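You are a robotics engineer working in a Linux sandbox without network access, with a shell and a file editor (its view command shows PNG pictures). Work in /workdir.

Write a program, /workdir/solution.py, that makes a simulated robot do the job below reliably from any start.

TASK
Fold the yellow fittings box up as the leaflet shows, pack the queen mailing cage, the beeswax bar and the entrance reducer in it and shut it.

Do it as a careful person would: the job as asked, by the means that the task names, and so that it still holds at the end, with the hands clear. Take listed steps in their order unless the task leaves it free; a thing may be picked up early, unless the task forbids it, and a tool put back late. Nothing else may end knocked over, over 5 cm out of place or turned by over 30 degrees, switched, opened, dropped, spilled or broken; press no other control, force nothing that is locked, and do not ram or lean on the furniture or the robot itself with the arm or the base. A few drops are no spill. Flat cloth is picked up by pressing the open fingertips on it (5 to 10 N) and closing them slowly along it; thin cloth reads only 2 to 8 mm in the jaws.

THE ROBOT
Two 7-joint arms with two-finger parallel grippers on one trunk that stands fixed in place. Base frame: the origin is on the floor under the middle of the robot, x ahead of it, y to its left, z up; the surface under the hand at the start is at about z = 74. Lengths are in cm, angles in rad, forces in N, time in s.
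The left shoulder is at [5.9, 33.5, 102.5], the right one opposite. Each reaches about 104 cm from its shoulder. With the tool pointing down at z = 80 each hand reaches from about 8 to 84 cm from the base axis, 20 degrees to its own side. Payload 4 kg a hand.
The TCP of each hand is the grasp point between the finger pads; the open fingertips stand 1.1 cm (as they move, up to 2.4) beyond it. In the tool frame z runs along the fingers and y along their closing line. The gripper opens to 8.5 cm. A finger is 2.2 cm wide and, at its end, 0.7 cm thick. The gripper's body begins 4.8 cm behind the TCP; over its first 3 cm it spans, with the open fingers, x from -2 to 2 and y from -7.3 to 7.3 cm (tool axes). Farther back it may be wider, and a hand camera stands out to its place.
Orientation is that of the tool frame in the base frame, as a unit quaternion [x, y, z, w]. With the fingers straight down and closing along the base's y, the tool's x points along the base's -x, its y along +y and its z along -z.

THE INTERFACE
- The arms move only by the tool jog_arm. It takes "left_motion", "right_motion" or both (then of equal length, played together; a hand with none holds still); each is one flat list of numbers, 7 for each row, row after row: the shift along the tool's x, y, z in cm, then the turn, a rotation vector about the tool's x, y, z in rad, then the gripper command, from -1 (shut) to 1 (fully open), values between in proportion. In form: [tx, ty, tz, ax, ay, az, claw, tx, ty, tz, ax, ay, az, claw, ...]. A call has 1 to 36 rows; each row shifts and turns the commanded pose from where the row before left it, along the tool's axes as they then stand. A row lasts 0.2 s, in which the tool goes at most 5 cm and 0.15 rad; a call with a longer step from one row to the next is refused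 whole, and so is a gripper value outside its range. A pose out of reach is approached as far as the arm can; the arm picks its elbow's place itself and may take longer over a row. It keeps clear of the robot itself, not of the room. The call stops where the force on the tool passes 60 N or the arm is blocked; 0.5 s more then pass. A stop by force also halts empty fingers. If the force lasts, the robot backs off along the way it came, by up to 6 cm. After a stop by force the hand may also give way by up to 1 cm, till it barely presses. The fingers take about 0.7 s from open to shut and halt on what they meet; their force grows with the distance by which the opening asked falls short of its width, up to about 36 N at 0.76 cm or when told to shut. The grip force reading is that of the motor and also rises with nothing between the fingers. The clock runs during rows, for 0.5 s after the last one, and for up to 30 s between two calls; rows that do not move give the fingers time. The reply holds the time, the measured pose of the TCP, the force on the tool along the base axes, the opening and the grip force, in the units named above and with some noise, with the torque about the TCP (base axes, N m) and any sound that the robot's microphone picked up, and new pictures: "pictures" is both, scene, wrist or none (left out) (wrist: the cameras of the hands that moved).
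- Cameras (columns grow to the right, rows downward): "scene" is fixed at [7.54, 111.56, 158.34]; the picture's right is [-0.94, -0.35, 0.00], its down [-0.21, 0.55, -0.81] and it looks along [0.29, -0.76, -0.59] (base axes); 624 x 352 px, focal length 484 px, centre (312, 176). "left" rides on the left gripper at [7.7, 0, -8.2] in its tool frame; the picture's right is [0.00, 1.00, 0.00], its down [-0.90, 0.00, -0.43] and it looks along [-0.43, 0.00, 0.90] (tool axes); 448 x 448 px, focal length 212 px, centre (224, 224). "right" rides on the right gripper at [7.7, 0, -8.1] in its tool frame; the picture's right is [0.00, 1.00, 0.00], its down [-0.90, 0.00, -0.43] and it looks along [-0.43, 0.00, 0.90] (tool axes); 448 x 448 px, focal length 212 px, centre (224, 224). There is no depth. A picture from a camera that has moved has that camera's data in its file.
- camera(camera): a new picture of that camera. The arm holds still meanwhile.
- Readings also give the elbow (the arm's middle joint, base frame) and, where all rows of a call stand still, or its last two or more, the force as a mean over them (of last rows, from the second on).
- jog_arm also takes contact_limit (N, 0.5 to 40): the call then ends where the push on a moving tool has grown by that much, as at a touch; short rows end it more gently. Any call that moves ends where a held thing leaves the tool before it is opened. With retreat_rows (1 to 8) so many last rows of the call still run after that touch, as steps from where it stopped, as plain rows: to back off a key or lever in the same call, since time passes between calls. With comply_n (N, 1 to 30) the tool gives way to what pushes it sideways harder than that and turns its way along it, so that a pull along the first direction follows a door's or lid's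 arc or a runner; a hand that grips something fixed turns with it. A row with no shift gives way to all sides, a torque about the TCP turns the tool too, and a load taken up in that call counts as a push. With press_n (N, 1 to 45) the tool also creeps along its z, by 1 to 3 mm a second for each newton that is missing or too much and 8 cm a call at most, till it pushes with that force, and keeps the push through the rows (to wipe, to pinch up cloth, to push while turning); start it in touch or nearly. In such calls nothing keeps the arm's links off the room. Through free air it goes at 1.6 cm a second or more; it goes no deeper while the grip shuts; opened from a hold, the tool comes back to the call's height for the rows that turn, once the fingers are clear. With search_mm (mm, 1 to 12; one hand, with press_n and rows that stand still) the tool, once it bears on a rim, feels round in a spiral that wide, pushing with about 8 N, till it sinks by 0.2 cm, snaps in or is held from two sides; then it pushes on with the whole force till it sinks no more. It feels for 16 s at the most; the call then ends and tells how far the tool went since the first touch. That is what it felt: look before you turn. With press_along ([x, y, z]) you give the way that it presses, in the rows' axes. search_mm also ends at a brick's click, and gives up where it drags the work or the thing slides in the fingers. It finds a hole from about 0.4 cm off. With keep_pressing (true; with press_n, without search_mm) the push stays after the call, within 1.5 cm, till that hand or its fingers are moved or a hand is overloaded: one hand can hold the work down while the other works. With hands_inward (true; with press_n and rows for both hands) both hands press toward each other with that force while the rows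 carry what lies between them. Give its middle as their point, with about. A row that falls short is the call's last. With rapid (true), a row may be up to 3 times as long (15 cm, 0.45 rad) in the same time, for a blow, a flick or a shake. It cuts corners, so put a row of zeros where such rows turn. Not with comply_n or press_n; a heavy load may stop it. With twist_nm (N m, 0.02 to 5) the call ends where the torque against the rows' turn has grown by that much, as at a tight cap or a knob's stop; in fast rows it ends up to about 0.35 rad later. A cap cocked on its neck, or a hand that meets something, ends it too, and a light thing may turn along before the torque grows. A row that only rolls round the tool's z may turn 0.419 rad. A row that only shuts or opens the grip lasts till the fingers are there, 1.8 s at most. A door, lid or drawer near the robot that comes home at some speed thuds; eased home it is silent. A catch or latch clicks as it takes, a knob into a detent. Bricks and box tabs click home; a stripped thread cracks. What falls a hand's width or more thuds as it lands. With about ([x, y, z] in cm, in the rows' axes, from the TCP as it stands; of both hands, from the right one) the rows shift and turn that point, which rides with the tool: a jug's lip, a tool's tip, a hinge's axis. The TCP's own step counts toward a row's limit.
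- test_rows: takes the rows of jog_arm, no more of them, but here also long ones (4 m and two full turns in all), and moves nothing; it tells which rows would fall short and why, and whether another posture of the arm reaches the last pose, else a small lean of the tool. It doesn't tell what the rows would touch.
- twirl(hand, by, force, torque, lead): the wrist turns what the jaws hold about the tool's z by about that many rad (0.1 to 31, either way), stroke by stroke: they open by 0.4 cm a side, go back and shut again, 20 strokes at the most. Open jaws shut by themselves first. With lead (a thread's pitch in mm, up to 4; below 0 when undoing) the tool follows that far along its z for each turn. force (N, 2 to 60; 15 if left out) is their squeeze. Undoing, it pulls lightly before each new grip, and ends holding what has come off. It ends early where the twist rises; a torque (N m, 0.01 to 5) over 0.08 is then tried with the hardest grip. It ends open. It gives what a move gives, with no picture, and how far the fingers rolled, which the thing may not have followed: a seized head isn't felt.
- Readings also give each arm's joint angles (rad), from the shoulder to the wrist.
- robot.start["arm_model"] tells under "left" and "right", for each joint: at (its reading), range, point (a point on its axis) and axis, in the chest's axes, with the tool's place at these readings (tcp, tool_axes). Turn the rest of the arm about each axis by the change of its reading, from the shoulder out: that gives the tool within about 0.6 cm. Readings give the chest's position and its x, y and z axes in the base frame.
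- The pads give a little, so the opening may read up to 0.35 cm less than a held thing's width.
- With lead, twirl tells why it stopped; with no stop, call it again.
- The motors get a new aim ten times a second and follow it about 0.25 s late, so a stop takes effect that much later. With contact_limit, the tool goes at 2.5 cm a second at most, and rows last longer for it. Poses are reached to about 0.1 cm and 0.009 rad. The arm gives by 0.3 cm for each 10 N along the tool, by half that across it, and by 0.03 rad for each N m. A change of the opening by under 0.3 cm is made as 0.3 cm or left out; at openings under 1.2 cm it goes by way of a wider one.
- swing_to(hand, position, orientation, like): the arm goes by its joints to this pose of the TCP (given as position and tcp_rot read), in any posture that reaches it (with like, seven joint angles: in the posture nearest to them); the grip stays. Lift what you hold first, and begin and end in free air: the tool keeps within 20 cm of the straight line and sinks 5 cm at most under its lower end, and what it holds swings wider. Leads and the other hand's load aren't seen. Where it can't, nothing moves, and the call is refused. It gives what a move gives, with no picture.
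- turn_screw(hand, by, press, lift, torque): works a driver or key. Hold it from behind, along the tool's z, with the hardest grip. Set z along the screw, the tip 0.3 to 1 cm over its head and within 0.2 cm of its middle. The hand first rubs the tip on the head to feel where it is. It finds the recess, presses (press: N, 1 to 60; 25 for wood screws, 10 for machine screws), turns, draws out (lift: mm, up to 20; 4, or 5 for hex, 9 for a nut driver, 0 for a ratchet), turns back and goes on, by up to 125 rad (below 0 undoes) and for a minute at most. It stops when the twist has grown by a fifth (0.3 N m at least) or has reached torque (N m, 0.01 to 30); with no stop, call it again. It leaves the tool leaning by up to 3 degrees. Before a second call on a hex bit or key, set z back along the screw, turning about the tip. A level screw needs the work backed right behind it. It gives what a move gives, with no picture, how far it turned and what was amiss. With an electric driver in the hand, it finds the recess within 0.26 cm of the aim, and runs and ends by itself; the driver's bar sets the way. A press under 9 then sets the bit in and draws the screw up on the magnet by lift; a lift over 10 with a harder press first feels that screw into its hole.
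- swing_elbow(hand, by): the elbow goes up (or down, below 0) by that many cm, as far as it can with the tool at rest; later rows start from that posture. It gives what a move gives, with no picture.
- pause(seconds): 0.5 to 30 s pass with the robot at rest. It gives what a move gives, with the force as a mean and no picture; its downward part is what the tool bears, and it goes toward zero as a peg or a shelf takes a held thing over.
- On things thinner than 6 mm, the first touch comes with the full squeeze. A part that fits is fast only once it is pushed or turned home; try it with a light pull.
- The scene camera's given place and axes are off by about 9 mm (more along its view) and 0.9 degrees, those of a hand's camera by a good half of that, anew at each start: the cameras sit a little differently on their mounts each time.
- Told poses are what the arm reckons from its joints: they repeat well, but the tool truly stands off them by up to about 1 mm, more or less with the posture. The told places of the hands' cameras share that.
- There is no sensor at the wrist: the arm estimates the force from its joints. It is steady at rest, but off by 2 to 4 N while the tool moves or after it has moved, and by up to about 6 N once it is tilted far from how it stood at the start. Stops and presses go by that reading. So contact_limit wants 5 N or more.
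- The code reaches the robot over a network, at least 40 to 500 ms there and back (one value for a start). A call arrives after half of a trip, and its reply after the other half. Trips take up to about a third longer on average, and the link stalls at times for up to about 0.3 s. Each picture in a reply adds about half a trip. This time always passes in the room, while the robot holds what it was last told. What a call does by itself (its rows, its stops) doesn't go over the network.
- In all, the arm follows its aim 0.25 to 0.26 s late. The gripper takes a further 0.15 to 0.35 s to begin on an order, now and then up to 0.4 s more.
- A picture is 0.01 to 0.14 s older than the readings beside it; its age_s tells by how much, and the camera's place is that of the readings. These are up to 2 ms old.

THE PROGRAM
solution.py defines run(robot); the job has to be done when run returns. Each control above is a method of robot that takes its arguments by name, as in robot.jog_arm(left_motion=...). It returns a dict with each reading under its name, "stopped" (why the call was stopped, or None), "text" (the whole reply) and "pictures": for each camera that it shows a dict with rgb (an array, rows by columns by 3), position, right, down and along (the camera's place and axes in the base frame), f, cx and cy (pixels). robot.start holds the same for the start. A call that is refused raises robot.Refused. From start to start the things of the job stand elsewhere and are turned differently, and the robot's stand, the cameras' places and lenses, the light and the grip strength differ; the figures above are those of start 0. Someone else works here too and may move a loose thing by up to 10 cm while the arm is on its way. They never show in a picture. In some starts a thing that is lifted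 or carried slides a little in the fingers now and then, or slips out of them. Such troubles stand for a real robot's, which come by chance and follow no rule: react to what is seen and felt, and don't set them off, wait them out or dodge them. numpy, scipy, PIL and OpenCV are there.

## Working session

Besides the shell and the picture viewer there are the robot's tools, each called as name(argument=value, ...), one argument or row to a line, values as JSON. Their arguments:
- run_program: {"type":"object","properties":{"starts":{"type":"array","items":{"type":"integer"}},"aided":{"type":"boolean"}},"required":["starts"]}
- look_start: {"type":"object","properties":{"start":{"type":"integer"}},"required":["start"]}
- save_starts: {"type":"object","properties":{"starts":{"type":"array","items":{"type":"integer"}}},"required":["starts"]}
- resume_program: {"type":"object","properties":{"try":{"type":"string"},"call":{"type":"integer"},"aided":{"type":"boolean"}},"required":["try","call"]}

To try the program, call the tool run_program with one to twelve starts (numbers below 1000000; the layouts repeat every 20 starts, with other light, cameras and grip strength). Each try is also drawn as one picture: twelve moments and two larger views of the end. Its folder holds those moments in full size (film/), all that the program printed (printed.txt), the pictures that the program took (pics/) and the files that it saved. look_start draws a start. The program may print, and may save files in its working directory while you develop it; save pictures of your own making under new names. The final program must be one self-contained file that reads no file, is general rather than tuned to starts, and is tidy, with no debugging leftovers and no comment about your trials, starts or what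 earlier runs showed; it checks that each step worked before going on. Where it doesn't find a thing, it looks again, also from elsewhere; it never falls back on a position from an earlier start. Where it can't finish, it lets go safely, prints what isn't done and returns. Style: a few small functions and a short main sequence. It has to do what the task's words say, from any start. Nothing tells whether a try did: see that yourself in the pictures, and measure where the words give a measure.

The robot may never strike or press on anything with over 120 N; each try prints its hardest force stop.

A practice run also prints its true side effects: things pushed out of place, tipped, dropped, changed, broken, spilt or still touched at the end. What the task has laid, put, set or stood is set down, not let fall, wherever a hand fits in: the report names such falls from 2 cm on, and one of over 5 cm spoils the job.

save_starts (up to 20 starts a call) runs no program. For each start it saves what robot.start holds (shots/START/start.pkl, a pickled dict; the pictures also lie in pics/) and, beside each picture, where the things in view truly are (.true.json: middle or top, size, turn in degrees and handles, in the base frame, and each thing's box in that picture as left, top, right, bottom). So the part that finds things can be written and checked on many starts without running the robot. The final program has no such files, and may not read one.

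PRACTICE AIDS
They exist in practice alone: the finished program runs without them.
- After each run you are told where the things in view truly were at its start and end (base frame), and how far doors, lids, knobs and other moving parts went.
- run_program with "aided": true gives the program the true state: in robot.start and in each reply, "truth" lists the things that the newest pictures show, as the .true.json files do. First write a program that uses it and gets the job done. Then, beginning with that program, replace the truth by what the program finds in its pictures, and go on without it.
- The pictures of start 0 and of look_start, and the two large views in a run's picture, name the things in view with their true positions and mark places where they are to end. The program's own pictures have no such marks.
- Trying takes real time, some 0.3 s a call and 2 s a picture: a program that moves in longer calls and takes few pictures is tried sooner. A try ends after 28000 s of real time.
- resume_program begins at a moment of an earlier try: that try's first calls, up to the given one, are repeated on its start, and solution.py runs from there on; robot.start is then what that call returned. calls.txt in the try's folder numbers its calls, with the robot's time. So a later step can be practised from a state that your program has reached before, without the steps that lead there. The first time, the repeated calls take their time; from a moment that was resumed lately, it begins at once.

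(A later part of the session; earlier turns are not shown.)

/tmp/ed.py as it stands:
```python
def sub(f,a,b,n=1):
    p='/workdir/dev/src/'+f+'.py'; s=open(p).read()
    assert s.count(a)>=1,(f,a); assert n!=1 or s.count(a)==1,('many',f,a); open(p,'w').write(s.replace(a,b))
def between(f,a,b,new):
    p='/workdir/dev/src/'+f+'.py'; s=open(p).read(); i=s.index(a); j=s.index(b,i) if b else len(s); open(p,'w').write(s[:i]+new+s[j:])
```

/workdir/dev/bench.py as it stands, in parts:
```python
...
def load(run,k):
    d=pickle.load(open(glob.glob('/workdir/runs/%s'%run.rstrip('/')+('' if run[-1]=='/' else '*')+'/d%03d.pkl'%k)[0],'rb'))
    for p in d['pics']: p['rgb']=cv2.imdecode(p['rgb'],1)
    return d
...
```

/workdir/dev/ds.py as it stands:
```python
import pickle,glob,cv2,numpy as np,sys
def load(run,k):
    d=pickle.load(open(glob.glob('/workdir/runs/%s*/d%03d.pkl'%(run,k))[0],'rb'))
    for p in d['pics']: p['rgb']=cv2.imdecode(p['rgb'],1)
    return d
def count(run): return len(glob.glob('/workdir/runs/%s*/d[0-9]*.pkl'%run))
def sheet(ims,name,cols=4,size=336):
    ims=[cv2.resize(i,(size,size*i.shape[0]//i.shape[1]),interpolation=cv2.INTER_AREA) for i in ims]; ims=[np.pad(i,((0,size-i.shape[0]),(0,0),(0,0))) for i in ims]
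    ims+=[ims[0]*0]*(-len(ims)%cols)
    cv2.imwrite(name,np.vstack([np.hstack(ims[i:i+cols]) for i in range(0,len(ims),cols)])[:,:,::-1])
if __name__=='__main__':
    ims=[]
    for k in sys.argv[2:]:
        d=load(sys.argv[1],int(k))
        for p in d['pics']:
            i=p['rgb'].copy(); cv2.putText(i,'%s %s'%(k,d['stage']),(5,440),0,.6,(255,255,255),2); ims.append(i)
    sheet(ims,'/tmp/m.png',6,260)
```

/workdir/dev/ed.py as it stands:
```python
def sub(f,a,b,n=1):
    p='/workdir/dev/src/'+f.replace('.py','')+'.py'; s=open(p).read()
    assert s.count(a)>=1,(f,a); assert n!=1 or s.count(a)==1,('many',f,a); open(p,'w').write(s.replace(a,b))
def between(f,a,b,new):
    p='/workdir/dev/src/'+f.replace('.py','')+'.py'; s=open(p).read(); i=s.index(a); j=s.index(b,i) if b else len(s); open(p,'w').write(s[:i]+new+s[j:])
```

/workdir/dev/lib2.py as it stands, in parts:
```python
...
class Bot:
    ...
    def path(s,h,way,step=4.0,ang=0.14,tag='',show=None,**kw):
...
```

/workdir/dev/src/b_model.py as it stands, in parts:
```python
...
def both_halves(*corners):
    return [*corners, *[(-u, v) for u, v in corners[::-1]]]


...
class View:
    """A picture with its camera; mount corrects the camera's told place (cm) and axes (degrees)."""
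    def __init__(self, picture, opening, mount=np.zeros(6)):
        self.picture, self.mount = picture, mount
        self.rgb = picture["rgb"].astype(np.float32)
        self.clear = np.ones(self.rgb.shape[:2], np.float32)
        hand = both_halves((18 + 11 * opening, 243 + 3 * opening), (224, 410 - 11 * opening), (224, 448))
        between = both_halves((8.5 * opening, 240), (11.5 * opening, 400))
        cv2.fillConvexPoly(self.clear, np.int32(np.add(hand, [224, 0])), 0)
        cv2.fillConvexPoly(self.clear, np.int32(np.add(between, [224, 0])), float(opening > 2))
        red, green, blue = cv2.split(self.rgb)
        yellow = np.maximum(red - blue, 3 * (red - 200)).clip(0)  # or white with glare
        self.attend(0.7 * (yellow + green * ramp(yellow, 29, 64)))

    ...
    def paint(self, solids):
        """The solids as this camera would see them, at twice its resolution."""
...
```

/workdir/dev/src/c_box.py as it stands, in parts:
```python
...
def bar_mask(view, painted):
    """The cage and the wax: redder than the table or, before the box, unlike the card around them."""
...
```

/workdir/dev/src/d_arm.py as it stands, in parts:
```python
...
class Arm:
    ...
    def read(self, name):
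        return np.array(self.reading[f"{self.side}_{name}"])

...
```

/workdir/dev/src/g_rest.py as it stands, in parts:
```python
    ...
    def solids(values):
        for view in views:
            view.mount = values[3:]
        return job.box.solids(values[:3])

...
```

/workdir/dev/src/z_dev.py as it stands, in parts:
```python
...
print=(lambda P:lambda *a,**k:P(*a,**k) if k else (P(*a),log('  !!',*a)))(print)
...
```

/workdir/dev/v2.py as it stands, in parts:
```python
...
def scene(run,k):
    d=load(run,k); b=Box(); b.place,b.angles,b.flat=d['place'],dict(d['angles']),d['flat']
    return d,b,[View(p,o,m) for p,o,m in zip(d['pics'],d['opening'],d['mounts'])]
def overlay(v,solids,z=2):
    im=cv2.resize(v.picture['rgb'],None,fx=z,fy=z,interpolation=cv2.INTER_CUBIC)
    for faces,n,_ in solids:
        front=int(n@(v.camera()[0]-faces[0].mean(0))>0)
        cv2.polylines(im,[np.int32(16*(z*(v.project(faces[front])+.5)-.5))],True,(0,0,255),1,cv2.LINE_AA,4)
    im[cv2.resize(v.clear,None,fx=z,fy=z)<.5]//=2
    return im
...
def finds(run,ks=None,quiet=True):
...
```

```bash
cd /workdir; cat dev/v2.py
```

```text
import sys,time; sys.path.insert(0,'/workdir/dev')
from ds import *
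DEBUG=[]
for f in ('a_head','b_model','c_box'): exec(open('/workdir/dev/src/%s.py'%f).read())
np.set_printoptions(precision=2, suppress=True, linewidth=200)
def scene(run,k):
    d=load(run,k); b=Box(); b.place,b.angles,b.flat=d['place'],dict(d['angles']),d['flat']
    return d,b,[View(p,o,m) for p,o,m in zip(d['pics'],d['opening'],d['mounts'])]
def overlay(v,solids,z=2):
    im=cv2.resize(v.picture['rgb'],None,fx=z,fy=z,interpolation=cv2.INTER_CUBIC)
    for faces,n,_ in solids:
        front=int(n@(v.camera()[0]-faces[0].mean(0))>0)
        cv2.polylines(im,[np.int32(16*(z*(v.project(faces[front])+.5)-.5))],True,(0,0,255),1,cv2.LINE_AA,4)
    im[cv2.resize(v.clear,None,fx=z,fy=z)<.5]//=2
    return im
def masks(run,ks,size=300):
    ims=[]
    for k in ks:
        d,b,V=scene(run,k); v=V[-1]; ims.append(v.picture['rgb'])
        for t in THINGS: ims.append(np.uint8(np.dstack([255*THINGS[t]['mask'](v,b)*v.clear]*3)))
    sheet(ims,'/tmp/m.png',4,size)
def masks(run,ks,size=300):
    ims=[]
    for k in ks:
        d,b,V=scene(run,k); v=V[-1]; ims.append(v.picture['rgb']); ims.append(np.uint8(np.dstack([255*bar_mask(v,v.paint(b.solids())[::2,::2])*v.clear]*3)))
    sheet(ims,'/tmp/m.png',6,size)
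def finds(run,ks=None,quiet=True):
    for k in ks or range(1,count(run)+1):
        d,b,V=scene(run,k)
        if d['kind']!='find': continue
        v=V[0]; K={n[0]:t for n,t in d['known'].items() if n[:3] in ('que','bee','ent')}; line=''; bad=False; got=set()
        for kind in (BAR,REDUCER):
            DEBUG.clear(); ts=find_things(v,kind,b); order=''
            for sc,sh,p,sp in DEBUG:
                e,n=min((np.hypot(*(p[:2]-K[n]['centre'][:2])),n) for n in K); ok=[t for t in ts if t.place is p]
                line+=' %s%s(%.1f %.2f+%.2f s%.2f%s)'%(n if e<1.5 else '?%.0f,%.0f'%tuple(p[:2]),'' if ok else '-',e,sc,sh,sp,' w%.2f'%ok[0].warmth if ok else '')
                bad|=bool(ok) and e>1.0 or not ok and e>1.5 and sc+sh>1.8 and sp>.65
                if ok: got.add(n)
            w={min((np.hypot(*(t.place[:2]-K[n]['centre'][:2])),n) for n in K)[1]:t.warmth for t in ts}
            if 'q' in w and 'b' in w and w['q']>w['b']: bad=True; line+=' SWAP'
        for n in K:
            c=np.array(K[n]['centre']); px=v.project(c)
            if n not in got and (px>35).all() and (px<413).all() and np.abs(c-v.picture['position'])[:2].max()<25 and cv2.erode(v.clear,np.ones((51,51)))[int(px[1]),int(px[0])]: bad=True; line+=' MISS '+n
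        if bad or not quiet: print(run[4:],k,line)
src=open('/workdir/dev/src/z_dev.py').read(); exec(src[src.index('TRUE='):src.index('class Spy')])
def truth_of(d):
    p,a,_=true_state(d['truth']); return p,{**d['angles'],**a}
def errs(run,ks=None):
    """place error of each view alone, with true angles"""
    for k in ks or range(3,count(run)+1):
        d,b,V=scene(run,k)
        if d['kind']!='look' or d['flat']!='floor': continue
        P,A=truth_of(d)
        if P is None: continue
        out=''
        for v in V:
            x=fit([v],lambda t:box_solids(t,A),P,np.array([1,1,2.])); e,f=agreement([v],box_solids(x,A)); R=np.array(v.picture['right'])
            out+='  %s q%.2f yaw %4.0f z %2.0f'%(' '.join('%5.2f'%t for t in x-P),f/e,np.degrees(np.arctan2(-R[0],R[1])),v.picture['position'][2]-74)
        print('%2d %-12s'%(k,d['stage'][-12:]),out)
```

```bash
cd /workdir; cat > /tmp/a.py <<'EOF'
exec(open('dev/v2.py').read())
run='runs/056_start17'
import inspect
ims=[]
for k in (6,7,12,13):
    d,b,V=scene(run,k); v=V[-1]; ims.append(overlay(v,b.solids(),1)); ims.append(np.uint8(np.dstack([255*bar_mask(v,v.paint(b.solids())[::2,::2])*v.clear]*3)))
sheet(ims,'/tmp/m.png',4,400)
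finds(run,[6,7,12,13,18,24],False)
EOF
python3 /tmp/a.py || cat dev/ds.py
```

```text
import pickle,glob,cv2,numpy as np,sys
def load(run,k):
    d=pickle.load(open(glob.glob('/workdir/runs/%s*/d%03d.pkl'%(run,k))[0],'rb'))
    for p in d['pics']: p['rgb']=cv2.imdecode(p['rgb'],1)
    return d
def count(run): return len(glob.glob('/workdir/runs/%s*/d[0-9]*.pkl'%run))
def sheet(ims,name,cols=4,size=336):
    ims=[cv2.resize(i,(size,size*i.shape[0]//i.shape[1]),interpolation=cv2.INTER_AREA) for i in ims]; ims=[np.pad(i,((0,size-i.shape[0]),(0,0),(0,0))) for i in ims]
    ims+=[ims[0]*0]*(-len(ims)%cols)
    cv2.imwrite(name,np.vstack([np.hstack(ims[i:i+cols]) for i in range(0,len(ims),cols)])[:,:,::-1])
if __name__=='__main__':
    ims=[]
    for k in sys.argv[2:]:
        d=load(sys.argv[1],int(k))
        for p in d['pics']:
            i=p['rgb'].copy(); cv2.putText(i,'%s %s'%(k,d['stage']),(5,440),0,.6,(255,255,255),2); ims.append(i)
    sheet(ims,'/tmp/m.png',6,260)Traceback (most recent call last):
  File "/tmp/a.py", line 6, in <module>
    d,b,V=scene(run,k); v=V[-1]; ims.append(overlay(v,b.solids(),1)); ims.append(np.uint8(np.dstack([255*bar_mask(v,v.paint(b.solids())[::2,::2])*v.clear]*3)))
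          ~~~~~^^^^^^^
  File "<string>", line 7, in scene
  File "/workdir/dev/ds.py", line 3, in load
    d=pickle.load(open(glob.glob('/workdir/runs/%s*/d%03d.pkl'%(run,k))[0],'rb'))
                       ~~~~~~~~~~~~~~~~~~~~~~~~~~~~~~~~~~~~~~~~~~~~~~~~^^^
IndexError: list index out of range
```

```bash
cd /workdir; sed -i "s#run='runs/056_start17'#run='056_start17'#" /tmp/a.py; python3 /tmp/a.py
```

```text
start17 6  q(0.4 2.00+0.89 s0.99 w0.09) b(0.7 1.96+0.83 s0.99 w0.95) ?57,-5(16.0 1.59+0.62 s0.83 w0.85)
start17 7  b(0.3 1.70+0.82 s0.99 w1.70) ?56,-7-(13.9 1.38+0.62 s0.52) ?72,0-(28.4 1.21+0.16 s0.45)
start17 12  b(0.3 2.00+0.85 s0.99 w1.61) q(0.3 2.00+0.88 s0.99 w0.09) ?57,-5(20.7 1.53+0.65 s0.82 w0.66)
start17 13  ?56,-7-(19.4 1.40+0.65 s0.48) ?72,0-(30.9 1.22+0.17 s0.50) ?73,7-(37.7 1.07+0.29 s0.52)
start17 18  b(0.3 2.00+0.86 s0.99 w1.59) q(0.4 2.00+0.89 s0.99 w0.08) ?57,-5(20.9 1.61+0.61 s0.83 w0.63)
start17 24  b(0.3 2.00+0.85 s0.99 w1.59) q(0.4 2.00+0.88 s0.99 w0.09) ?55,-6-(18.8 1.56+0.42 s0.69)
```

View /tmp/m.png

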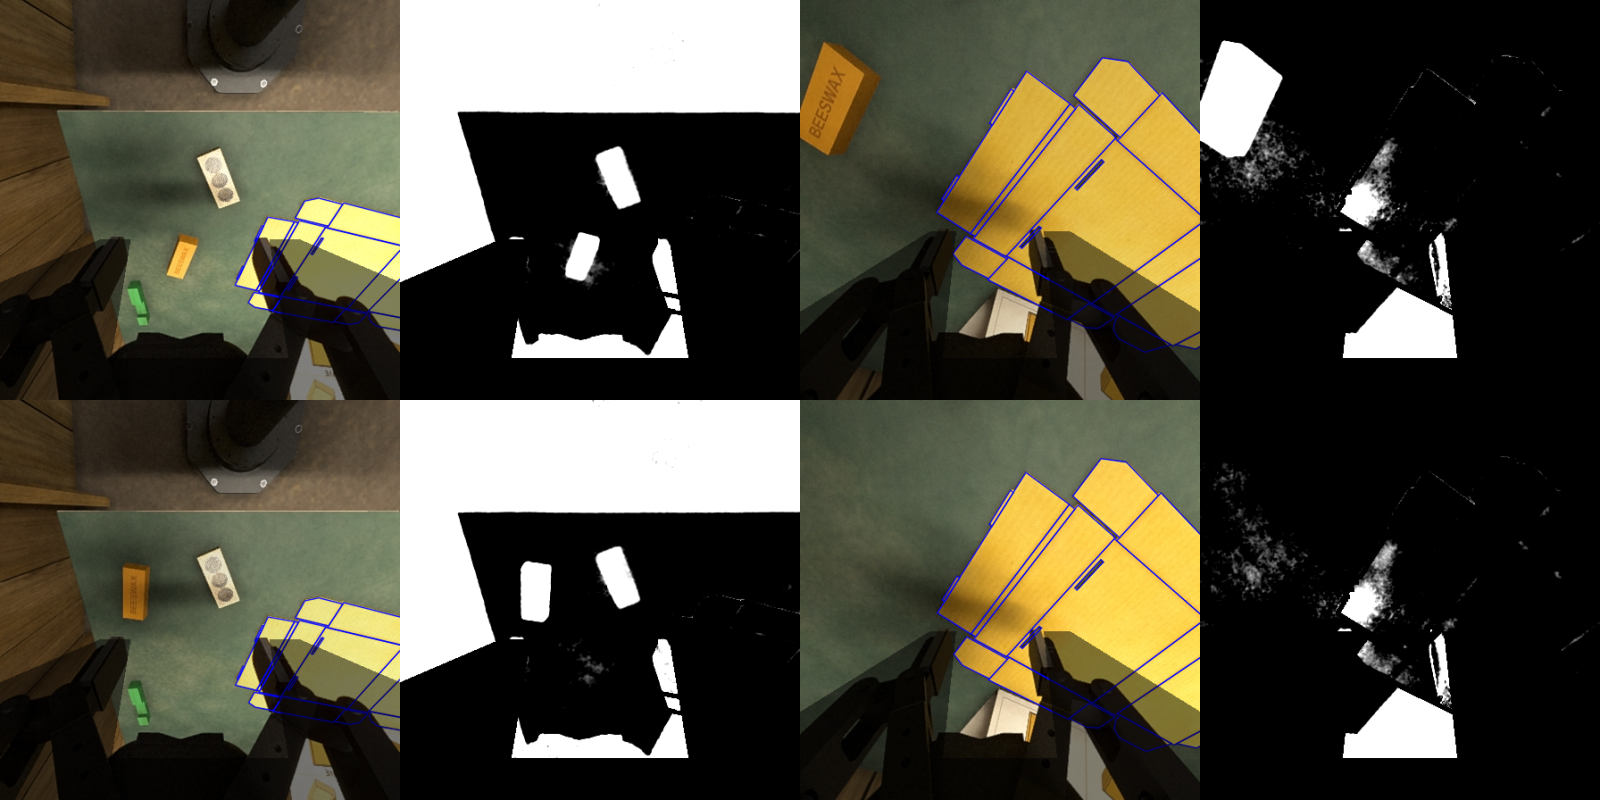

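```bash
cd /workdir; cat > /tmp/a.py <<'EOF'
exec(open('dev/v2.py').read())
import os
runs=[os.path.basename(r) for r in sorted(glob.glob('runs/05[346]_*'))]
G={}
for run in runs:
    M={}
    for f in sorted(glob.glob('runs/%s/d[0-9]*.pkl'%run)):
        d=pickle.load(open(f,'rb'))
        for j,(p,o) in enumerate(zip(d['pics'],d['opening'])):
            key=min((0,3,4.1,5.5,8.5),key=lambda x:abs(x-o))
            if abs(key-o)>.3: continue
            side='R' if d['kind']=='find' or (d['kind']=='look' and j==1) else 'L' if d['kind']=='look' else None
            if side is None: continue
            M.setdefault((key,side),[]).append(cv2.imdecode(p['rgb'],1).max(2))
    for (key,side),L in M.items():
        if len(L)>=2: G.setdefault(key,[]).append(np.percentile(L,80,axis=0)<62)
ims=[]
for key in sorted(G):
    a=np.mean(G[key],0); im=np.uint8(np.dstack([255*np.sqrt(a)]*3))
    v=View(dict(rgb=np.zeros((448,448,3),np.uint8)),key); im[cv2.Canny(np.uint8(255*v.clear),50,50)>0]=(255,0,0); ims.append(im); print(key,len(G[key]))
    for y in (245,255,265,275,290,320,350):
        xs=np.where(a[y]>0.25)[0]-224; xs=xs[abs(xs)<130]
        print('  ',y,(xs[xs<0].max() if (xs<0).any() else None, xs[xs>=0].min() if (xs>=0).any() else None),end='')
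    print()
sheet(ims,'/tmp/m.png',3,448)
EOF
python3 /tmp/a.py
```

```text
0 34
   245 (None, None)   255 (None, None)   265 (np.int64(-1), np.int64(7))   275 (np.int64(-1), np.int64(1))   290 (np.int64(-1), np.int64(0))   320 (np.int64(-1), np.int64(0))   350 (np.int64(-1), np.int64(0))
3 34
   245 (None, None)   255 (None, None)   265 (np.int64(-46), np.int64(40))   275 (np.int64(-36), np.int64(32))   290 (np.int64(-35), np.int64(32))   320 (np.int64(-32), np.int64(29))   350 (np.int64(-39), np.int64(37))
4.1 3
   245 (np.int64(-11), np.int64(7))   255 (np.int64(-11), np.int64(7))   265 (np.int64(-11), np.int64(14))   275 (np.int64(-27), np.int64(27))   290 (np.int64(-35), np.int64(29))   320 (np.int64(-41), np.int64(35))   350 (np.int64(-51), np.int64(39))
5.5 14
   245 (np.int64(-23), np.int64(29))   255 (np.int64(-23), np.int64(28))   265 (np.int64(-32), np.int64(25))   275 (np.int64(-48), np.int64(25))   290 (np.int64(-44), np.int64(34))   320 (np.int64(-52), np.int64(49))   350 (np.int64(-57), np.int64(60))
8.5 34
   245 (None, None)   255 (None, None)   265 (np.int64(-85), None)   275 (np.int64(-78), np.int64(74))   290 (np.int64(-75), np.int64(72))   320 (np.int64(-85), np.int64(81))   350 (np.int64(-98), np.int64(93))
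```

View /tmp/m.png

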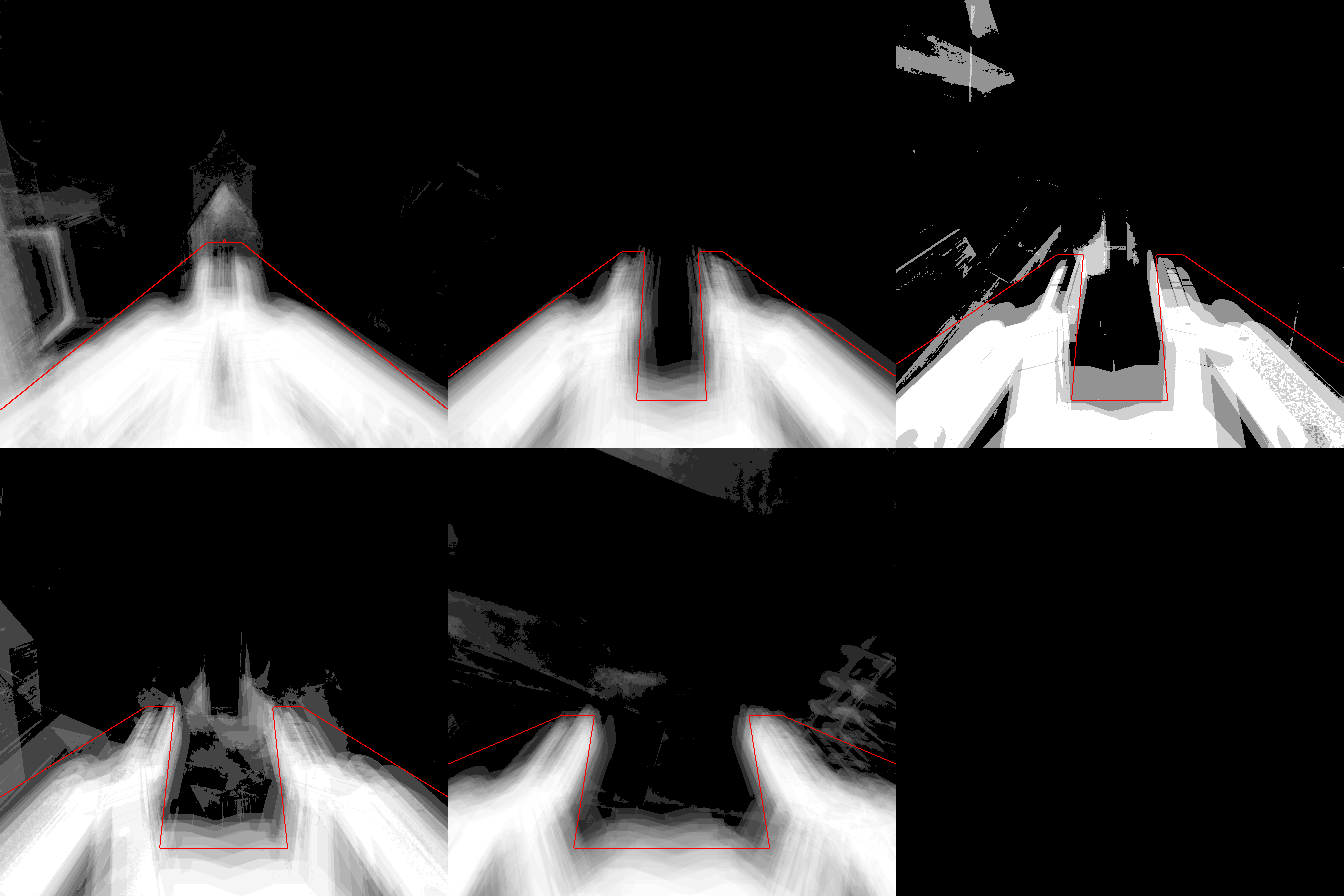

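```bash
cd /workdir; cat > /tmp/f.py <<'EOF'
exec(open('dev/v2.py').read())
import os
runs=[os.path.basename(r) for r in sorted(glob.glob('runs/05[346]_*'))]
for run in runs[int(sys.argv[1])::2]: finds(run+'/../'+run if run.endswith('start1') else run)
EOF
sed -i "s#runs/%s\*/d%03d.pkl'%(run,k))\[0\]#runs/%s*/d%03d.pkl'%(run,k))[0]#" dev/ds.py
python3 - <<'EOF'
s=open('/workdir/dev/ds.py').read()
s=s.replace("glob.glob('/workdir/runs/%s*/d%03d.pkl'%(run,k))[0]","sorted(glob.glob('/workdir/runs/%s*/d%03d.pkl'%(run,k)),key=len)[0]").replace("len(glob.glob('/workdir/runs/%s*/d[0-9]*.pkl'%run))","len(glob.glob(sorted(glob.glob('/workdir/runs/%s*'%run),key=len)[0]+'/d[0-9]*.pkl'))")
open('/workdir/dev/ds.py','w').write(s)
EOF
sed -i "s#finds(run+'/../'+run if run.endswith('start1') else run)#finds(run)#" /tmp/f.py
export OMP_NUM_THREADS=1; time (python3 /tmp/f.py 0 > /tmp/o0 & python3 /tmp/f.py 1 > /tmp/o1; wait); cat /tmp/o0 /tmp/o1 | sort > /tmp/before; cat /tmp/before | cut -c1-220
python3 - <<'EOF'
exec(open('/workdir/dev/ed.py').read())
sub('b_model',"between = both_halves((8.5 * opening, 240), (11.5 * opening, 400))","between = both_halves((8.5 * opening - 13, 240), (10.5 * opening - 10, 365))")
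EOF
time (python3 /tmp/f.py 0 > /tmp/o0 & python3 /tmp/f.py 1 > /tmp/o1; wait); echo AFTER; cat /tmp/o0 /tmp/o1 | sort | cut -c1-220
```

```text
start0 3  q(0.1 2.00+0.88 s1.00 w0.07) b(0.2 1.98+0.85 s0.99 w1.23) ?60,-21-(19.3 1.35+0.67 s0.68)
start0 56  q(0.1 2.00+0.90 s1.00 w0.04) b(0.2 1.98+0.83 s0.99 w1.20) ?60,-21-(19.3 1.26+0.72 s0.69)
start0 59  b(0.5 1.98+0.82 s0.99 w1.22) ?59,-21-(19.2 1.30+0.69 s0.71) ?31,-26-(17.6 1.19+0.15 s0.16)
start10 6  q-(0.9 1.79+0.57 s0.79) ?69,-11-(17.9 1.12+0.43 s0.66) ?69,-2-(25.4 1.22+0.30 s0.62) e-(0.6 1.94+0.76 s0.61) MISS q MISS e
start10 64  q(0.4 1.83+0.65 s0.92 w0.10) b(0.0 1.50+0.85 s0.99 w0.92) ?65,-38-(12.7 1.19+0.08 s0.30) e-(0.1 1.94+0.83 s0.74) MISS e
start10 69  ?48,7-(8.0 1.70+0.38 s0.59) ?39,8-(7.8 1.72+0.42 s0.54) ?42,13-(3.6 1.46+0.34 s0.79) MISS b
start10 7  q-(1.4 1.47+0.55 s0.67) ?68,18-(44.6 1.20+0.35 s0.90) ?68,3-(30.5 1.01+0.26 s0.61) e-(0.7 1.81+0.68 s0.61) MISS e
start11 4  q(0.2 1.98+0.80 s1.00 w0.22) ?24,-18-(18.8 1.31+0.37 s0.60) ?23,-26-(22.2 1.28+0.01 s0.17) e-(0.8 1.81+0.52 s0.45) MISS e
start11 5  q(0.1 2.00+0.88 s1.00 w0.23) b(0.4 1.99+0.86 s0.99 w1.70) ?61,-21-(9.3 1.43+0.60 s0.56) e-(0.2 1.93+0.93 s0.75) MISS e
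start11 58  q(0.2 2.00+0.89 s1.00 w0.18) b(0.3 1.98+0.87 s0.99 w1.41) ?61,-21-(10.0 1.44+0.63 s0.66) e(0.1 1.94+0.93 s0.86 w0.01)
start11 64  ?61,-21-(10.1 1.42+0.65 s0.67) ?49,18-(2.5 1.28+0.18 s0.81) ?30,-27-(25.4 1.19+0.28 s0.33) e(0.2 1.94+0.93 s0.79 w0.02)
start13 5  q(0.4 1.71+0.71 s0.99 w0.34) ?48,0-(7.7 1.57+0.60 s0.46) ?58,-15-(3.8 1.34+0.27 s0.81) e-(0.5 1.97+0.81 s0.62) MISS e
start13 67  ?39,13-(7.4 1.68+0.51 s0.47) ?49,13-(6.6 1.62+0.37 s0.66) ?31,-27-(25.6 1.23+0.33 s0.36) e(0.1 2.00+0.95 s0.99 w-0.03)
start14 10  ?46,-12-(2.0 1.75+0.68 s0.69) ?49,6-(20.0 1.62+0.56 s0.76) ?52,17-(30.8 1.47+0.61 s0.30) e-(1.4 1.31+0.61 s0.62)
start14 7  b(0.3 2.00+0.91 s1.00 w1.11) ?65,-21-(8.6 1.38+0.22 s0.29) ?72,-22-(14.8 1.31+0.07 s0.05) e-(0.7 1.94+0.66 s0.71) MISS e
start15 58  b(0.1 1.99+0.90 s0.99 w1.68) ?39,13-(7.4 1.64+0.48 s0.53) ?49,13-(12.2 1.59+0.39 s0.71)
start16 3  q(0.2 2.00+0.94 s0.97 w0.22) b(0.2 2.00+0.80 s0.99 w0.54) ?33,-27-(14.3 1.31+0.25 s0.47) e-(0.3 2.00+0.89 s0.64) MISS e
start16 5  q(0.2 2.00+0.95 s0.98 w0.21) b(0.4 1.88+0.88 s0.99 w1.76) ?31,-27-(15.5 1.31+0.30 s0.35) e-(0.3 2.00+0.87 s0.74) MISS e
start16 60  q(0.1 2.00+0.95 s0.99 w0.23) b(0.1 1.88+0.91 s0.99 w1.76) ?31,-27-(15.7 1.31+0.32 s0.37) e-(0.3 2.00+0.88 s0.69) MISS e
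start16 66  ?31,-27-(15.7 1.31+0.32 s0.35) ?58,17-(15.4 1.23+0.18 s0.31) ?39,-26-(9.2 1.20+0.14 s0.21) e-(0.3 2.00+0.88 s0.71) MISS e
start17 12  b(0.3 2.00+0.85 s0.99 w1.61) q(0.3 2.00+0.88 s0.99 w0.09) ?57,-5(20.7 1.53+0.65 s0.82 w0.66)
start17 15  b(0.3 2.00+0.88 s1.00 w1.60) q(0.3 2.00+0.91 s1.00 w0.11) ?60,4-(28.6 1.55+0.55 s0.81)
start17 18  b(0.3 2.00+0.86 s0.99 w1.59) q(0.4 2.00+0.89 s0.99 w0.08) ?57,-5(20.9 1.61+0.61 s0.83 w0.63)
start17 24  b(0.3 2.00+0.85 s0.99 w1.59) q(0.4 2.00+0.88 s0.99 w0.09) ?55,-6-(18.8 1.56+0.42 s0.69)
start17 3  q(0.2 2.00+0.90 s1.00 w0.13) b-(1.4 1.84+0.61 s0.65) ?60,4-(25.5 1.45+0.56 s0.82)
start17 6  q(0.4 2.00+0.89 s0.99 w0.09) b(0.7 1.96+0.83 s0.99 w0.95) ?57,-5(16.0 1.59+0.62 s0.83 w0.85)
start17 77  b(0.4 1.91+0.87 s1.00 w1.33) ?51,-22(11.6 1.59+0.70 s0.91 w0.10) ?28,-16-(16.8 1.37+0.32 s0.17) ?57,-30-(7.8 1.00+0.37 s0.44)
start17 79  ?39,7-(7.9 2.00+0.51 s0.59) ?48,7-(8.0 1.65+0.39 s0.53) ?52,15-(3.9 1.63+0.42 s0.94) MISS b
start17 8  b(0.5 1.90+0.83 s1.00 w1.40) ?64,-17(11.5 1.32+0.69 s0.87 w0.17) ?46,-36-(16.3 1.19+0.21 s0.13) e-(0.9 1.75+0.68 s0.65)
start17 80  ?49,13-(2.4 1.37+0.58 s0.90) e(0.5 2.00+0.92 s0.96 w-0.04)
start17 9  b(0.3 2.00+0.88 s1.00 w1.58) q(0.3 2.00+0.91 s1.00 w0.13) ?61,4-(29.9 1.51+0.53 s0.90)
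start18 58  q(0.3 2.00+0.87 s0.99 w0.25) b(1.0 1.59+0.92 s0.99 w1.23) ?39,13-(29.7 1.58+0.52 s0.63) e-(0.6 1.88+0.78 s0.72)
start18 59  q(0.2 1.94+0.83 s1.00 w0.25) ?32,-26-(14.8 1.12+0.20 s0.14) ?40,-26-(10.4 1.18+0.17 s0.29) e-(0.7 1.68+0.66 s0.67) MISS e
start18 6  q(0.3 1.99+0.88 s0.99 w0.28) b(1.0 1.61+0.92 s0.99 w1.65) ?49,-4-(13.6 1.60+0.70 s0.51) e-(0.7 1.88+0.79 s0.69)
start18 61  b(1.1 1.55+0.93 s0.99 w1.13) ?42,13-(7.9 1.44+0.42 s0.50) ?50,13-(13.1 1.42+0.31 s0.50) e-(0.6 1.88+0.79 s0.73)
start18 65  ?67,16-(19.1 1.24+0.26 s0.56) ?47,-26-(8.1 1.10+0.16 s0.25) ?56,-24-(5.3 1.11+0.16 s0.20) e-(0.5 1.94+0.72 s0.69) MISS e
start18 66  ?52,24-(5.6 1.68+0.50 s0.88) q(0.1 1.64+0.89 s1.00 w-0.08) ?52,14-(7.4 1.52+0.32 s0.61) MISS b
start18 7  b(0.0 2.00+0.91 s0.99 w1.65) q(0.1 1.52+0.94 s1.00 w0.15) ?65,17-(28.8 1.20+0.22 s0.51) e-(0.5 1.94+0.73 s0.68) MISS e
start19 4  b(0.3 1.99+0.82 s1.00 w1.65) q(0.4 1.68+0.88 s1.00 w0.09) ?54,-31-(12.3 1.16+0.21 s0.22) e-(0.4 2.00+0.89 s0.74) MISS e
start19 5  q(1.0 1.88+0.65 s0.83 w0.30) ?60,-13-(2.8 1.13+0.51 s0.71) e-(0.7 1.85+0.67 s0.76)
start19 58  q(0.2 2.00+0.84 s1.00 w0.16) b(0.1 1.87+0.86 s1.00 w0.99) ?29,-5-(16.5 1.25+0.32 s0.53) e-(0.6 1.73+0.62 s0.65) MISS e
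start2 4  b(0.2 2.00+0.92 s1.00 w1.22) q(1.0 1.80+0.79 s0.99 w0.32) ?28,8-(16.5 1.32+0.34 s0.36) e(0.2 1.24+0.88 s0.98 w-0.10)
start2 55  q(0.2 2.00+0.92 s0.99 w-0.03) ?40,13-(21.7 2.00+0.51 s0.71) b(0.6 1.92+0.77 s0.99 w0.81) e(0.3 1.33+0.91 s0.99 w-0.05)
start2 58  b(0.5 1.93+0.78 s0.99 w0.73) ?40,13-(7.2 1.81+0.47 s0.67) ?49,13-(12.3 1.83+0.40 s0.73) e(0.4 1.41+0.90 s0.99 w-0.04)
start2 61  ?39,13-(7.1 2.00+0.49 s0.76) ?49,13-(7.2 1.88+0.39 s0.71) ?28,8-(16.7 1.38+0.16 s0.22) e(0.3 1.27+0.92 s0.99 w-0.05)
start2 7  ?51,12-(19.5 1.78+0.57 s0.47) ?55,23-(26.7 1.65+0.57 s0.15) ?56,16-(19.9 1.68+0.49 s0.76) e(0.2 1.34+0.95 s0.99 w-0.04)
start3 3  q(0.2 2.00+0.96 s1.00 w0.24) b(0.2 1.87+0.77 s0.99 w1.61) ?47,-6-(17.9 1.61+0.55 s0.78)
start3 72  ?39,7-(8.0 2.00+0.46 s0.63) ?48,7-(7.6 1.78+0.39 s0.59) ?52,16-(4.2 1.50+0.27 s0.94) MISS b
start3 8  ?52,-23-(1.6 1.50+0.61 s0.67) ?66,-10-(18.6 1.36+0.47 s0.45) ?74,23-(52.3 1.33+0.21 s0.54) e-(0.7 1.72+0.64 s0.72)
start6 3  q(0.3 2.00+0.96 s0.86 w0.29) b(0.2 2.00+0.89 s1.00 w0.96) ?30,-27-(8.7 1.28+0.31 s0.32) e-(0.3 2.00+0.79 s0.62) MISS e
start6 5  b(0.2 2.00+0.88 s1.00 w0.97) q(0.3 1.89+0.83 s0.99 w0.38) ?29,-27-(8.6 1.25+0.29 s0.29) e-(0.3 2.00+0.79 s0.62) MISS e
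start6 69  b(0.2 1.99+0.89 s1.00 w0.99) q(0.3 1.84+0.77 s0.99 w0.38) ?61,-20-(10.5 1.26+0.34 s0.75) e-(0.3 2.00+0.80 s0.61) MISS e
start6 7  ?39,-6-(1.6 1.80+0.71 s0.74)
start6 72  b(0.2 2.00+0.89 s1.00 w0.99) ?53,16-(14.1 1.30+0.37 s0.69) ?39,12-(8.2 1.26+0.44 s0.22) e-(0.3 2.00+0.80 s0.59) MISS e
start6 75  ?29,-27-(8.6 1.25+0.29 s0.30) ?38,-27-(8.4 1.25+0.19 s0.25) ?37,-32-(12.5 1.31+0.00 s0.07) e-(0.3 2.00+0.81 s0.59) MISS e
start6 77  q(0.3 1.98+0.94 s1.00 w0.01) ?52,17-(4.5 1.68+0.38 s0.48) ?39,27-(6.8 1.49+0.38 s0.58) MISS b
start7 3  b(0.2 2.00+0.90 s0.99 w1.59) ?60,4(10.9 1.42+0.70 s0.89 w0.61) ?29,8-(27.2 1.38+0.20 s0.10) e(0.2 1.99+0.88 s0.99 w0.02)
start7 66  b(0.3 1.99+0.94 s1.00 w1.01) ?30,-5-(18.8 1.23+0.18 s0.15) ?62,-21-(6.3 1.17+0.12 s0.19) e-(0.3 1.83+0.78 s0.70) MISS e
start8 3  q-(0.8 1.74+0.51 s0.82) ?34,-29-(1.9 1.51+0.36 s0.32) ?51,-3-(12.1 1.37+0.48 s0.30) e(0.1 1.94+0.91 s0.96 w0.02) MISS q
start8 5  q(0.5 1.75+0.78 s0.99 w0.30) ?51,-5-(10.0 1.73+0.64 s0.69) ?43,-9-(8.0 1.43+0.31 s0.51) e(0.5 1.45+0.79 s0.84 w0.02)
start8 59  ?39,7-(23.4 1.91+0.60 s0.66) q(0.4 1.81+0.73 s0.99 w0.31) ?52,17-(31.5 1.70+0.63 s0.77) e(0.1 1.94+0.92 s0.99 w0.00)
start8 60  q(0.3 1.74+0.70 s0.98 w0.13) ?49,13-(27.5 1.31+0.52 s0.72) ?67,2-(24.9 1.24+0.22 s0.37) e(0.1 1.75+0.90 s0.97 w-0.00)
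start8 61  ?42,17-(32.7 1.70+0.45 s0.17) ?55,36-(50.4 1.67+0.74 s0.77) q(0.6 1.58+0.81 s0.99 w0.27)
start8 62  b(0.1 1.97+0.82 s1.00 w1.16) q(0.2 1.86+0.87 s0.99 w0.10) ?54,-5-(10.8 1.44+0.64 s0.77) e(0.1 2.00+0.92 s0.99 w-0.01)
start8 63  q(0.3 1.70+0.68 s1.00 w0.18) q-(1.2 1.10+0.50 s0.67) ?64,-37-(19.1 1.08+0.14 s0.40) e-(0.5 1.86+0.59 s0.58) MISS e
start8 65  ?41,7-(8.6 1.79+0.53 s0.51) ?52,16-(13.1 1.76+0.59 s0.88) b-(1.0 1.51+0.48 s0.63) e(0.2 2.00+0.92 s0.99 w0.00)
start8 66  ?49,13-(10.0 1.32+0.64 s0.73) ?67,2-(30.8 1.24+0.21 s0.39) ?65,9-(27.2 1.25+0.33 s0.63) e(0.1 1.81+0.91 s0.97 w-0.00)
start8 67  ?54,34(24.3 1.78+0.75 s0.80 w1.49) ?50,10-(12.0 1.59+0.42 s0.60) ?52,19-(13.5 1.51+0.43 s0.90)
start8 69  ?39,7-(8.3 1.85+0.51 s0.67) ?47,7-(11.9 1.73+0.52 s0.59) ?52,16-(13.0 1.71+0.48 s0.79) e(0.2 2.00+0.91 s0.99 w0.01)
start8 71  ?52,19-(13.7 1.52+0.47 s0.70) ?50,12-(11.7 1.55+0.48 s0.45) ?51,8-(14.1 1.50+0.37 s0.56) MISS q
start8 75  ?39,7-(8.5 1.66+0.48 s0.62) ?48,7-(7.8 1.45+0.46 s0.54) ?42,14-(3.0 1.44+0.31 s0.69) e(0.5 2.00+0.76 s0.81 w0.01) MISS b
start9 64  q(0.3 2.00+0.86 s1.00 w0.26) ?40,13-(27.1 1.80+0.50 s0.73) ?49,13-(27.3 1.77+0.37 s0.70) e(0.1 2.00+0.98 s0.97 w-0.02)
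start9 68  ?40,13-(6.8 1.84+0.46 s0.58) ?49,13-(12.0 1.85+0.38 s0.68) ?47,17-(8.2 1.38+0.17 s0.37) e(0.1 2.00+0.97 s0.97 w-0.02)
start9 7  ?46,7-(20.3 1.82+0.65 s0.64) ?55,13-(24.9 1.49+0.35 s0.56) ?63,29-(38.6 1.30+0.62 s0.75)
start9 70  b(0.1 2.00+0.88 s1.00 w0.96) ?57,-22-(6.0 1.34+0.19 s0.37) ?66,-21-(10.7 1.19+0.14 s0.27) e-(0.3 1.75+0.68 s0.68) MISS e
start9 72  ?39,13-(7.1 1.87+0.52 s0.76) ?49,13-(7.1 1.79+0.38 s0.71) ?28,7-(17.0 1.38+0.18 s0.18) e(0.1 2.00+0.98 s0.98 w-0.02)
start9 8  q(0.1 2.00+0.96 s0.99 w0.11) ?54,-5-(11.4 1.27+0.62 s0.74) ?29,2-(21.3 1.10+0.46 s0.53) e(0.2 1.88+0.97 s0.99 w-0.04)
AFTER
start10 6  q-(0.9 1.79+0.57 s0.80) ?69,-11-(17.9 1.12+0.44 s0.68) ?69,-2-(25.4 1.22+0.30 s0.62) e-(0.6 1.94+0.76 s0.61) MISS q MISS e
start10 64  q(0.4 1.80+0.65 s0.92 w0.10) b(0.0 1.50+0.85 s0.99 w0.92) ?46,-37-(12.6 1.25+0.25 s0.64) e-(0.1 1.94+0.83 s0.74) MISS e
start10 69  ?48,7-(8.0 1.70+0.38 s0.59) ?39,8-(7.8 1.72+0.42 s0.54) ?42,13-(3.6 1.46+0.34 s0.79) MISS b
start10 7  q-(1.4 1.47+0.55 s0.67) ?68,18-(44.6 1.20+0.35 s0.90) ?68,2-(29.0 1.03+0.25 s0.50) e-(0.7 1.81+0.68 s0.61) MISS e
start11 4  q(0.2 1.93+0.80 s1.00 w0.22) ?24,-18-(18.8 1.31+0.37 s0.60) ?23,-26-(22.3 1.28+0.01 s0.17) e-(0.8 1.81+0.52 s0.45) MISS e
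start13 5  q(0.4 1.70+0.71 s0.99 w0.34) ?48,0-(7.7 1.57+0.60 s0.46) ?58,-15-(3.8 1.34+0.27 s0.81) e-(0.5 1.97+0.81 s0.62) MISS e
start13 67  ?39,13-(7.4 1.64+0.50 s0.46) ?49,13-(6.6 1.57+0.36 s0.66) ?31,-27-(25.6 1.24+0.33 s0.36) e(0.1 2.00+0.96 s0.99 w-0.03)
start14 10  ?46,-12-(2.0 1.75+0.68 s0.69) ?49,6-(20.0 1.62+0.56 s0.76) ?52,17-(30.8 1.47+0.61 s0.30) e-(1.4 1.31+0.61 s0.62)
start14 7  b(0.3 1.94+0.91 s1.00 w1.11) ?65,-21-(8.6 1.38+0.22 s0.29) ?72,-22-(14.8 1.31+0.07 s0.05) e-(0.7 1.94+0.66 s0.71) MISS e
start16 3  q(0.2 2.00+0.94 s0.97 w0.22) b(0.2 2.00+0.86 s0.99 w0.53) ?33,-27-(14.3 1.31+0.25 s0.47) e-(0.3 2.00+0.89 s0.64) MISS e
start16 5  q(0.2 2.00+0.96 s0.98 w0.21) b(0.4 1.86+0.88 s0.99 w1.76) ?31,-27-(15.5 1.31+0.30 s0.35) e-(0.3 2.00+0.87 s0.75) MISS e
start16 60  q(0.1 2.00+0.95 s0.99 w0.23) b(0.4 1.87+0.87 s0.99 w1.77) ?31,-27-(15.7 1.31+0.32 s0.37) e-(0.3 2.00+0.88 s0.69) MISS e
start16 66  ?31,-27-(15.7 1.31+0.32 s0.35) ?58,17-(15.4 1.23+0.18 s0.31) ?39,-26-(9.2 1.20+0.14 s0.20) e-(0.3 2.00+0.88 s0.72) MISS e
start17 18  b(0.3 2.00+0.86 s0.99 w1.59) q(0.4 2.00+0.89 s0.99 w0.08) ?56,-5-(20.4 1.11+0.89 s0.96)
start17 24  b(0.3 2.00+0.85 s0.99 w1.59) q(0.4 2.00+0.88 s0.99 w0.09) ?56,-5-(20.4 1.11+0.88 s0.96)
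start17 6  q(0.4 2.00+0.89 s0.99 w0.09) b(0.7 1.96+0.83 s0.99 w0.95) ?56,-5(15.8 1.12+0.89 s0.96 w0.85)
start17 79  ?39,7-(7.9 2.00+0.51 s0.59) ?48,7-(8.0 1.65+0.39 s0.53) ?52,15-(3.9 1.63+0.42 s0.94) MISS b
start17 80  ?49,13-(2.4 1.37+0.58 s0.90) e(0.5 2.00+0.92 s0.96 w-0.04)
start18 58  q(0.3 2.00+0.87 s0.99 w0.25) b(1.0 1.58+0.92 s0.99 w1.23) ?39,13-(29.7 1.58+0.52 s0.63) e(0.5 1.75+0.85 s0.83 w-0.01)
start18 59  q(0.2 1.90+0.83 s1.00 w0.24) ?57,-26-(7.5 1.35+0.37 s0.49) ?32,-26-(14.8 1.12+0.20 s0.14) e-(1.1 1.58+0.59 s0.57) MISS e
start18 6  q(0.3 1.99+0.88 s0.99 w0.28) b(1.0 1.60+0.92 s0.99 w1.65) ?49,-4-(13.6 1.59+0.70 s0.51) e-(0.8 1.75+0.77 s0.66)
start18 61  b(1.1 1.49+0.94 s0.99 w1.14) ?42,13-(7.9 1.44+0.42 s0.50) ?50,13-(13.1 1.42+0.31 s0.50) e-(0.7 1.75+0.76 s0.73)
start18 65  ?67,16-(19.1 1.24+0.26 s0.56) ?47,-26-(8.1 1.10+0.16 s0.25) ?56,-24-(5.3 1.11+0.16 s0.20) e-(0.5 1.94+0.72 s0.69) MISS e
start18 66  ?52,24-(5.6 1.68+0.50 s0.88) q(0.1 1.64+0.89 s1.00 w-0.08) ?52,14-(7.4 1.52+0.32 s0.61) MISS b
start18 7  b(0.0 2.00+0.91 s0.99 w1.65) q(0.1 1.52+0.95 s1.00 w0.15) ?65,17-(28.8 1.20+0.23 s0.53) e-(0.5 1.94+0.73 s0.68) MISS e
start19 5  q(1.0 1.88+0.65 s0.83 w0.30) ?60,-13-(2.8 1.13+0.51 s0.71) e-(0.7 1.85+0.68 s0.76)
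start19 58  q(0.2 1.94+0.85 s1.00 w0.16) b(0.1 1.87+0.86 s1.00 w0.99) ?29,-5-(16.5 1.25+0.32 s0.53) e-(0.6 1.73+0.62 s0.65) MISS e
start2 55  q(0.2 2.00+0.92 s0.99 w-0.02) ?40,13-(21.7 2.00+0.51 s0.71) b(0.6 1.92+0.77 s0.99 w0.82) e(0.3 1.33+0.92 s0.99 w-0.04)
start2 58  b(0.5 1.93+0.78 s0.99 w0.73) ?40,13-(7.2 1.81+0.47 s0.67) ?49,13-(12.3 1.83+0.40 s0.73) e(0.3 1.41+0.90 s0.99 w-0.04)
start2 61  ?39,13-(7.1 2.00+0.49 s0.76) ?49,13-(7.2 1.88+0.39 s0.71) ?28,8-(16.7 1.38+0.16 s0.22) e(0.3 1.27+0.91 s0.99 w-0.04)
start2 7  ?51,12-(19.5 1.78+0.57 s0.47) ?55,23-(26.7 1.65+0.57 s0.15) ?56,16-(19.9 1.68+0.50 s0.76) e(0.2 1.34+0.95 s0.99 w-0.04)
start3 3  q(0.2 2.00+0.96 s1.00 w0.24) b(0.2 1.87+0.77 s0.99 w1.61) ?47,-6-(17.9 1.61+0.54 s0.78)
start3 72  ?39,7-(8.0 2.00+0.46 s0.63) ?48,7-(7.6 1.78+0.39 s0.59) ?52,16-(4.2 1.50+0.27 s0.94) MISS b
start3 8  ?52,-23-(1.6 1.50+0.61 s0.67) ?66,-10-(18.6 1.35+0.47 s0.45) ?74,23-(52.3 1.33+0.21 s0.54) e-(0.7 1.72+0.64 s0.73)
start6 3  q(0.3 2.00+0.96 s0.87 w0.29) b(0.2 2.00+0.89 s1.00 w0.96) ?30,-27-(8.7 1.28+0.31 s0.32) e-(0.3 2.00+0.79 s0.62) MISS e
start6 5  b(0.2 2.00+0.88 s1.00 w0.97) q(0.3 1.83+0.83 s0.99 w0.38) ?29,-27-(8.6 1.25+0.29 s0.29) e-(0.3 2.00+0.79 s0.62) MISS e
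start6 69  b(0.2 1.99+0.89 s1.00 w0.99) q(0.3 1.80+0.81 s0.99 w0.39) ?29,-27-(8.7 1.25+0.30 s0.30) e-(0.3 2.00+0.80 s0.61) MISS e
start6 7  ?39,-6-(1.6 1.80+0.71 s0.74)
start6 72  b(0.2 2.00+0.89 s1.00 w0.99) ?53,16-(14.1 1.30+0.37 s0.69) ?39,12-(8.2 1.26+0.44 s0.22) e-(0.3 2.00+0.80 s0.59) MISS e
start6 75  ?29,-27-(8.6 1.25+0.29 s0.30) ?38,-27-(8.4 1.25+0.19 s0.25) ?37,-32-(12.5 1.31+0.00 s0.07) e-(0.3 2.00+0.81 s0.59) MISS e
start6 77  q(0.3 1.98+0.94 s1.00 w0.01) ?52,17-(4.5 1.67+0.38 s0.48) ?39,27-(6.8 1.49+0.38 s0.58) MISS b
start7 66  b(0.3 1.99+0.94 s1.00 w1.01) ?42,-22-(12.7 1.31+0.25 s0.45) ?30,-5-(18.8 1.23+0.18 s0.15) e-(0.3 1.83+0.78 s0.70) MISS e
start8 3  q-(0.8 1.74+0.51 s0.82) ?34,-29-(1.9 1.51+0.36 s0.32) ?51,-3-(12.2 1.37+0.48 s0.30) e(0.1 1.94+0.91 s0.96 w0.02) MISS q
start8 5  q(0.5 1.76+0.78 s0.99 w0.30) ?51,-5-(10.0 1.72+0.64 s0.70) ?43,-9-(7.9 1.44+0.30 s0.51) e(0.5 1.45+0.79 s0.84 w0.02)
start8 59  ?39,7-(23.4 1.91+0.60 s0.66) q(0.5 1.81+0.72 s0.99 w0.31) ?52,17-(31.5 1.70+0.62 s0.77) e(0.1 1.93+0.91 s0.99 w0.01)
start8 60  q(0.3 1.74+0.70 s0.98 w0.13) ?49,13-(27.5 1.31+0.52 s0.72) ?67,3-(25.3 1.30+0.31 s0.53) e(0.1 1.75+0.90 s0.97 w-0.00)
start8 61  ?42,18-(32.8 1.70+0.45 s0.19) ?55,36-(50.4 1.67+0.74 s0.77) q(0.6 1.58+0.81 s0.99 w0.27)
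start8 63  q(0.3 1.70+0.68 s1.00 w0.18) ?64,-37-(19.1 1.08+0.14 s0.40) q-(1.5 1.07+0.40 s0.58) e-(0.5 1.86+0.59 s0.58) MISS e
start8 65  ?41,7-(8.6 1.79+0.53 s0.51) ?52,16-(13.1 1.76+0.59 s0.88) b-(1.0 1.51+0.48 s0.63) e(0.2 2.00+0.91 s0.99 w0.00)
start8 66  ?49,13-(10.0 1.32+0.64 s0.73) ?69,2-(32.0 1.25+0.35 s0.57) ?65,9-(27.2 1.25+0.33 s0.63) e(0.1 1.81+0.91 s0.97 w-0.00)
start8 67  ?54,34(24.3 1.78+0.75 s0.80 w1.49) ?50,10-(12.0 1.59+0.42 s0.60) ?52,19-(13.5 1.51+0.43 s0.90)
start8 69  ?39,7-(8.3 1.85+0.52 s0.67) ?47,7-(11.9 1.73+0.52 s0.59) ?52,16-(13.0 1.70+0.48 s0.79) e(0.2 2.00+0.92 s0.99 w0.01)
start8 71  ?52,19-(13.7 1.52+0.47 s0.70) ?50,12-(11.7 1.55+0.48 s0.44) ?51,8-(14.1 1.50+0.37 s0.56) MISS q
start8 75  ?39,7-(8.5 1.66+0.48 s0.62) ?48,7-(7.8 1.45+0.46 s0.54) ?42,14-(3.0 1.43+0.31 s0.70) e(0.2 2.00+0.92 s0.98 w0.01) MISS b
start9 64  q(0.2 2.00+0.87 s1.00 w0.26) ?40,13-(27.1 1.81+0.50 s0.73) ?49,13-(27.3 1.77+0.37 s0.70) e(0.1 1.75+0.98 s0.97 w-0.02)
start9 68  ?40,13-(6.8 1.85+0.46 s0.59) ?49,13-(12.1 1.86+0.38 s0.68) ?47,17-(8.2 1.38+0.17 s0.37) e(0.1 1.75+0.98 s0.96 w-0.02)
start9 70  b(0.1 1.99+0.87 s1.00 w0.97) ?57,-22-(6.0 1.34+0.19 s0.37) ?66,-21-(10.7 1.19+0.14 s0.27) e-(0.3 1.75+0.68 s0.68) MISS e
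start9 72  ?39,13-(7.1 1.87+0.52 s0.76) ?49,13-(7.1 1.79+0.38 s0.71) ?28,7-(17.0 1.38+0.18 s0.18) e(0.1 1.75+0.98 s0.98 w-0.02)
real	1m24.646s
user	2m35.327s
sys	0m2.625s

real	1m25.453s
user	2m39.467s
sys	0m2.784s
```

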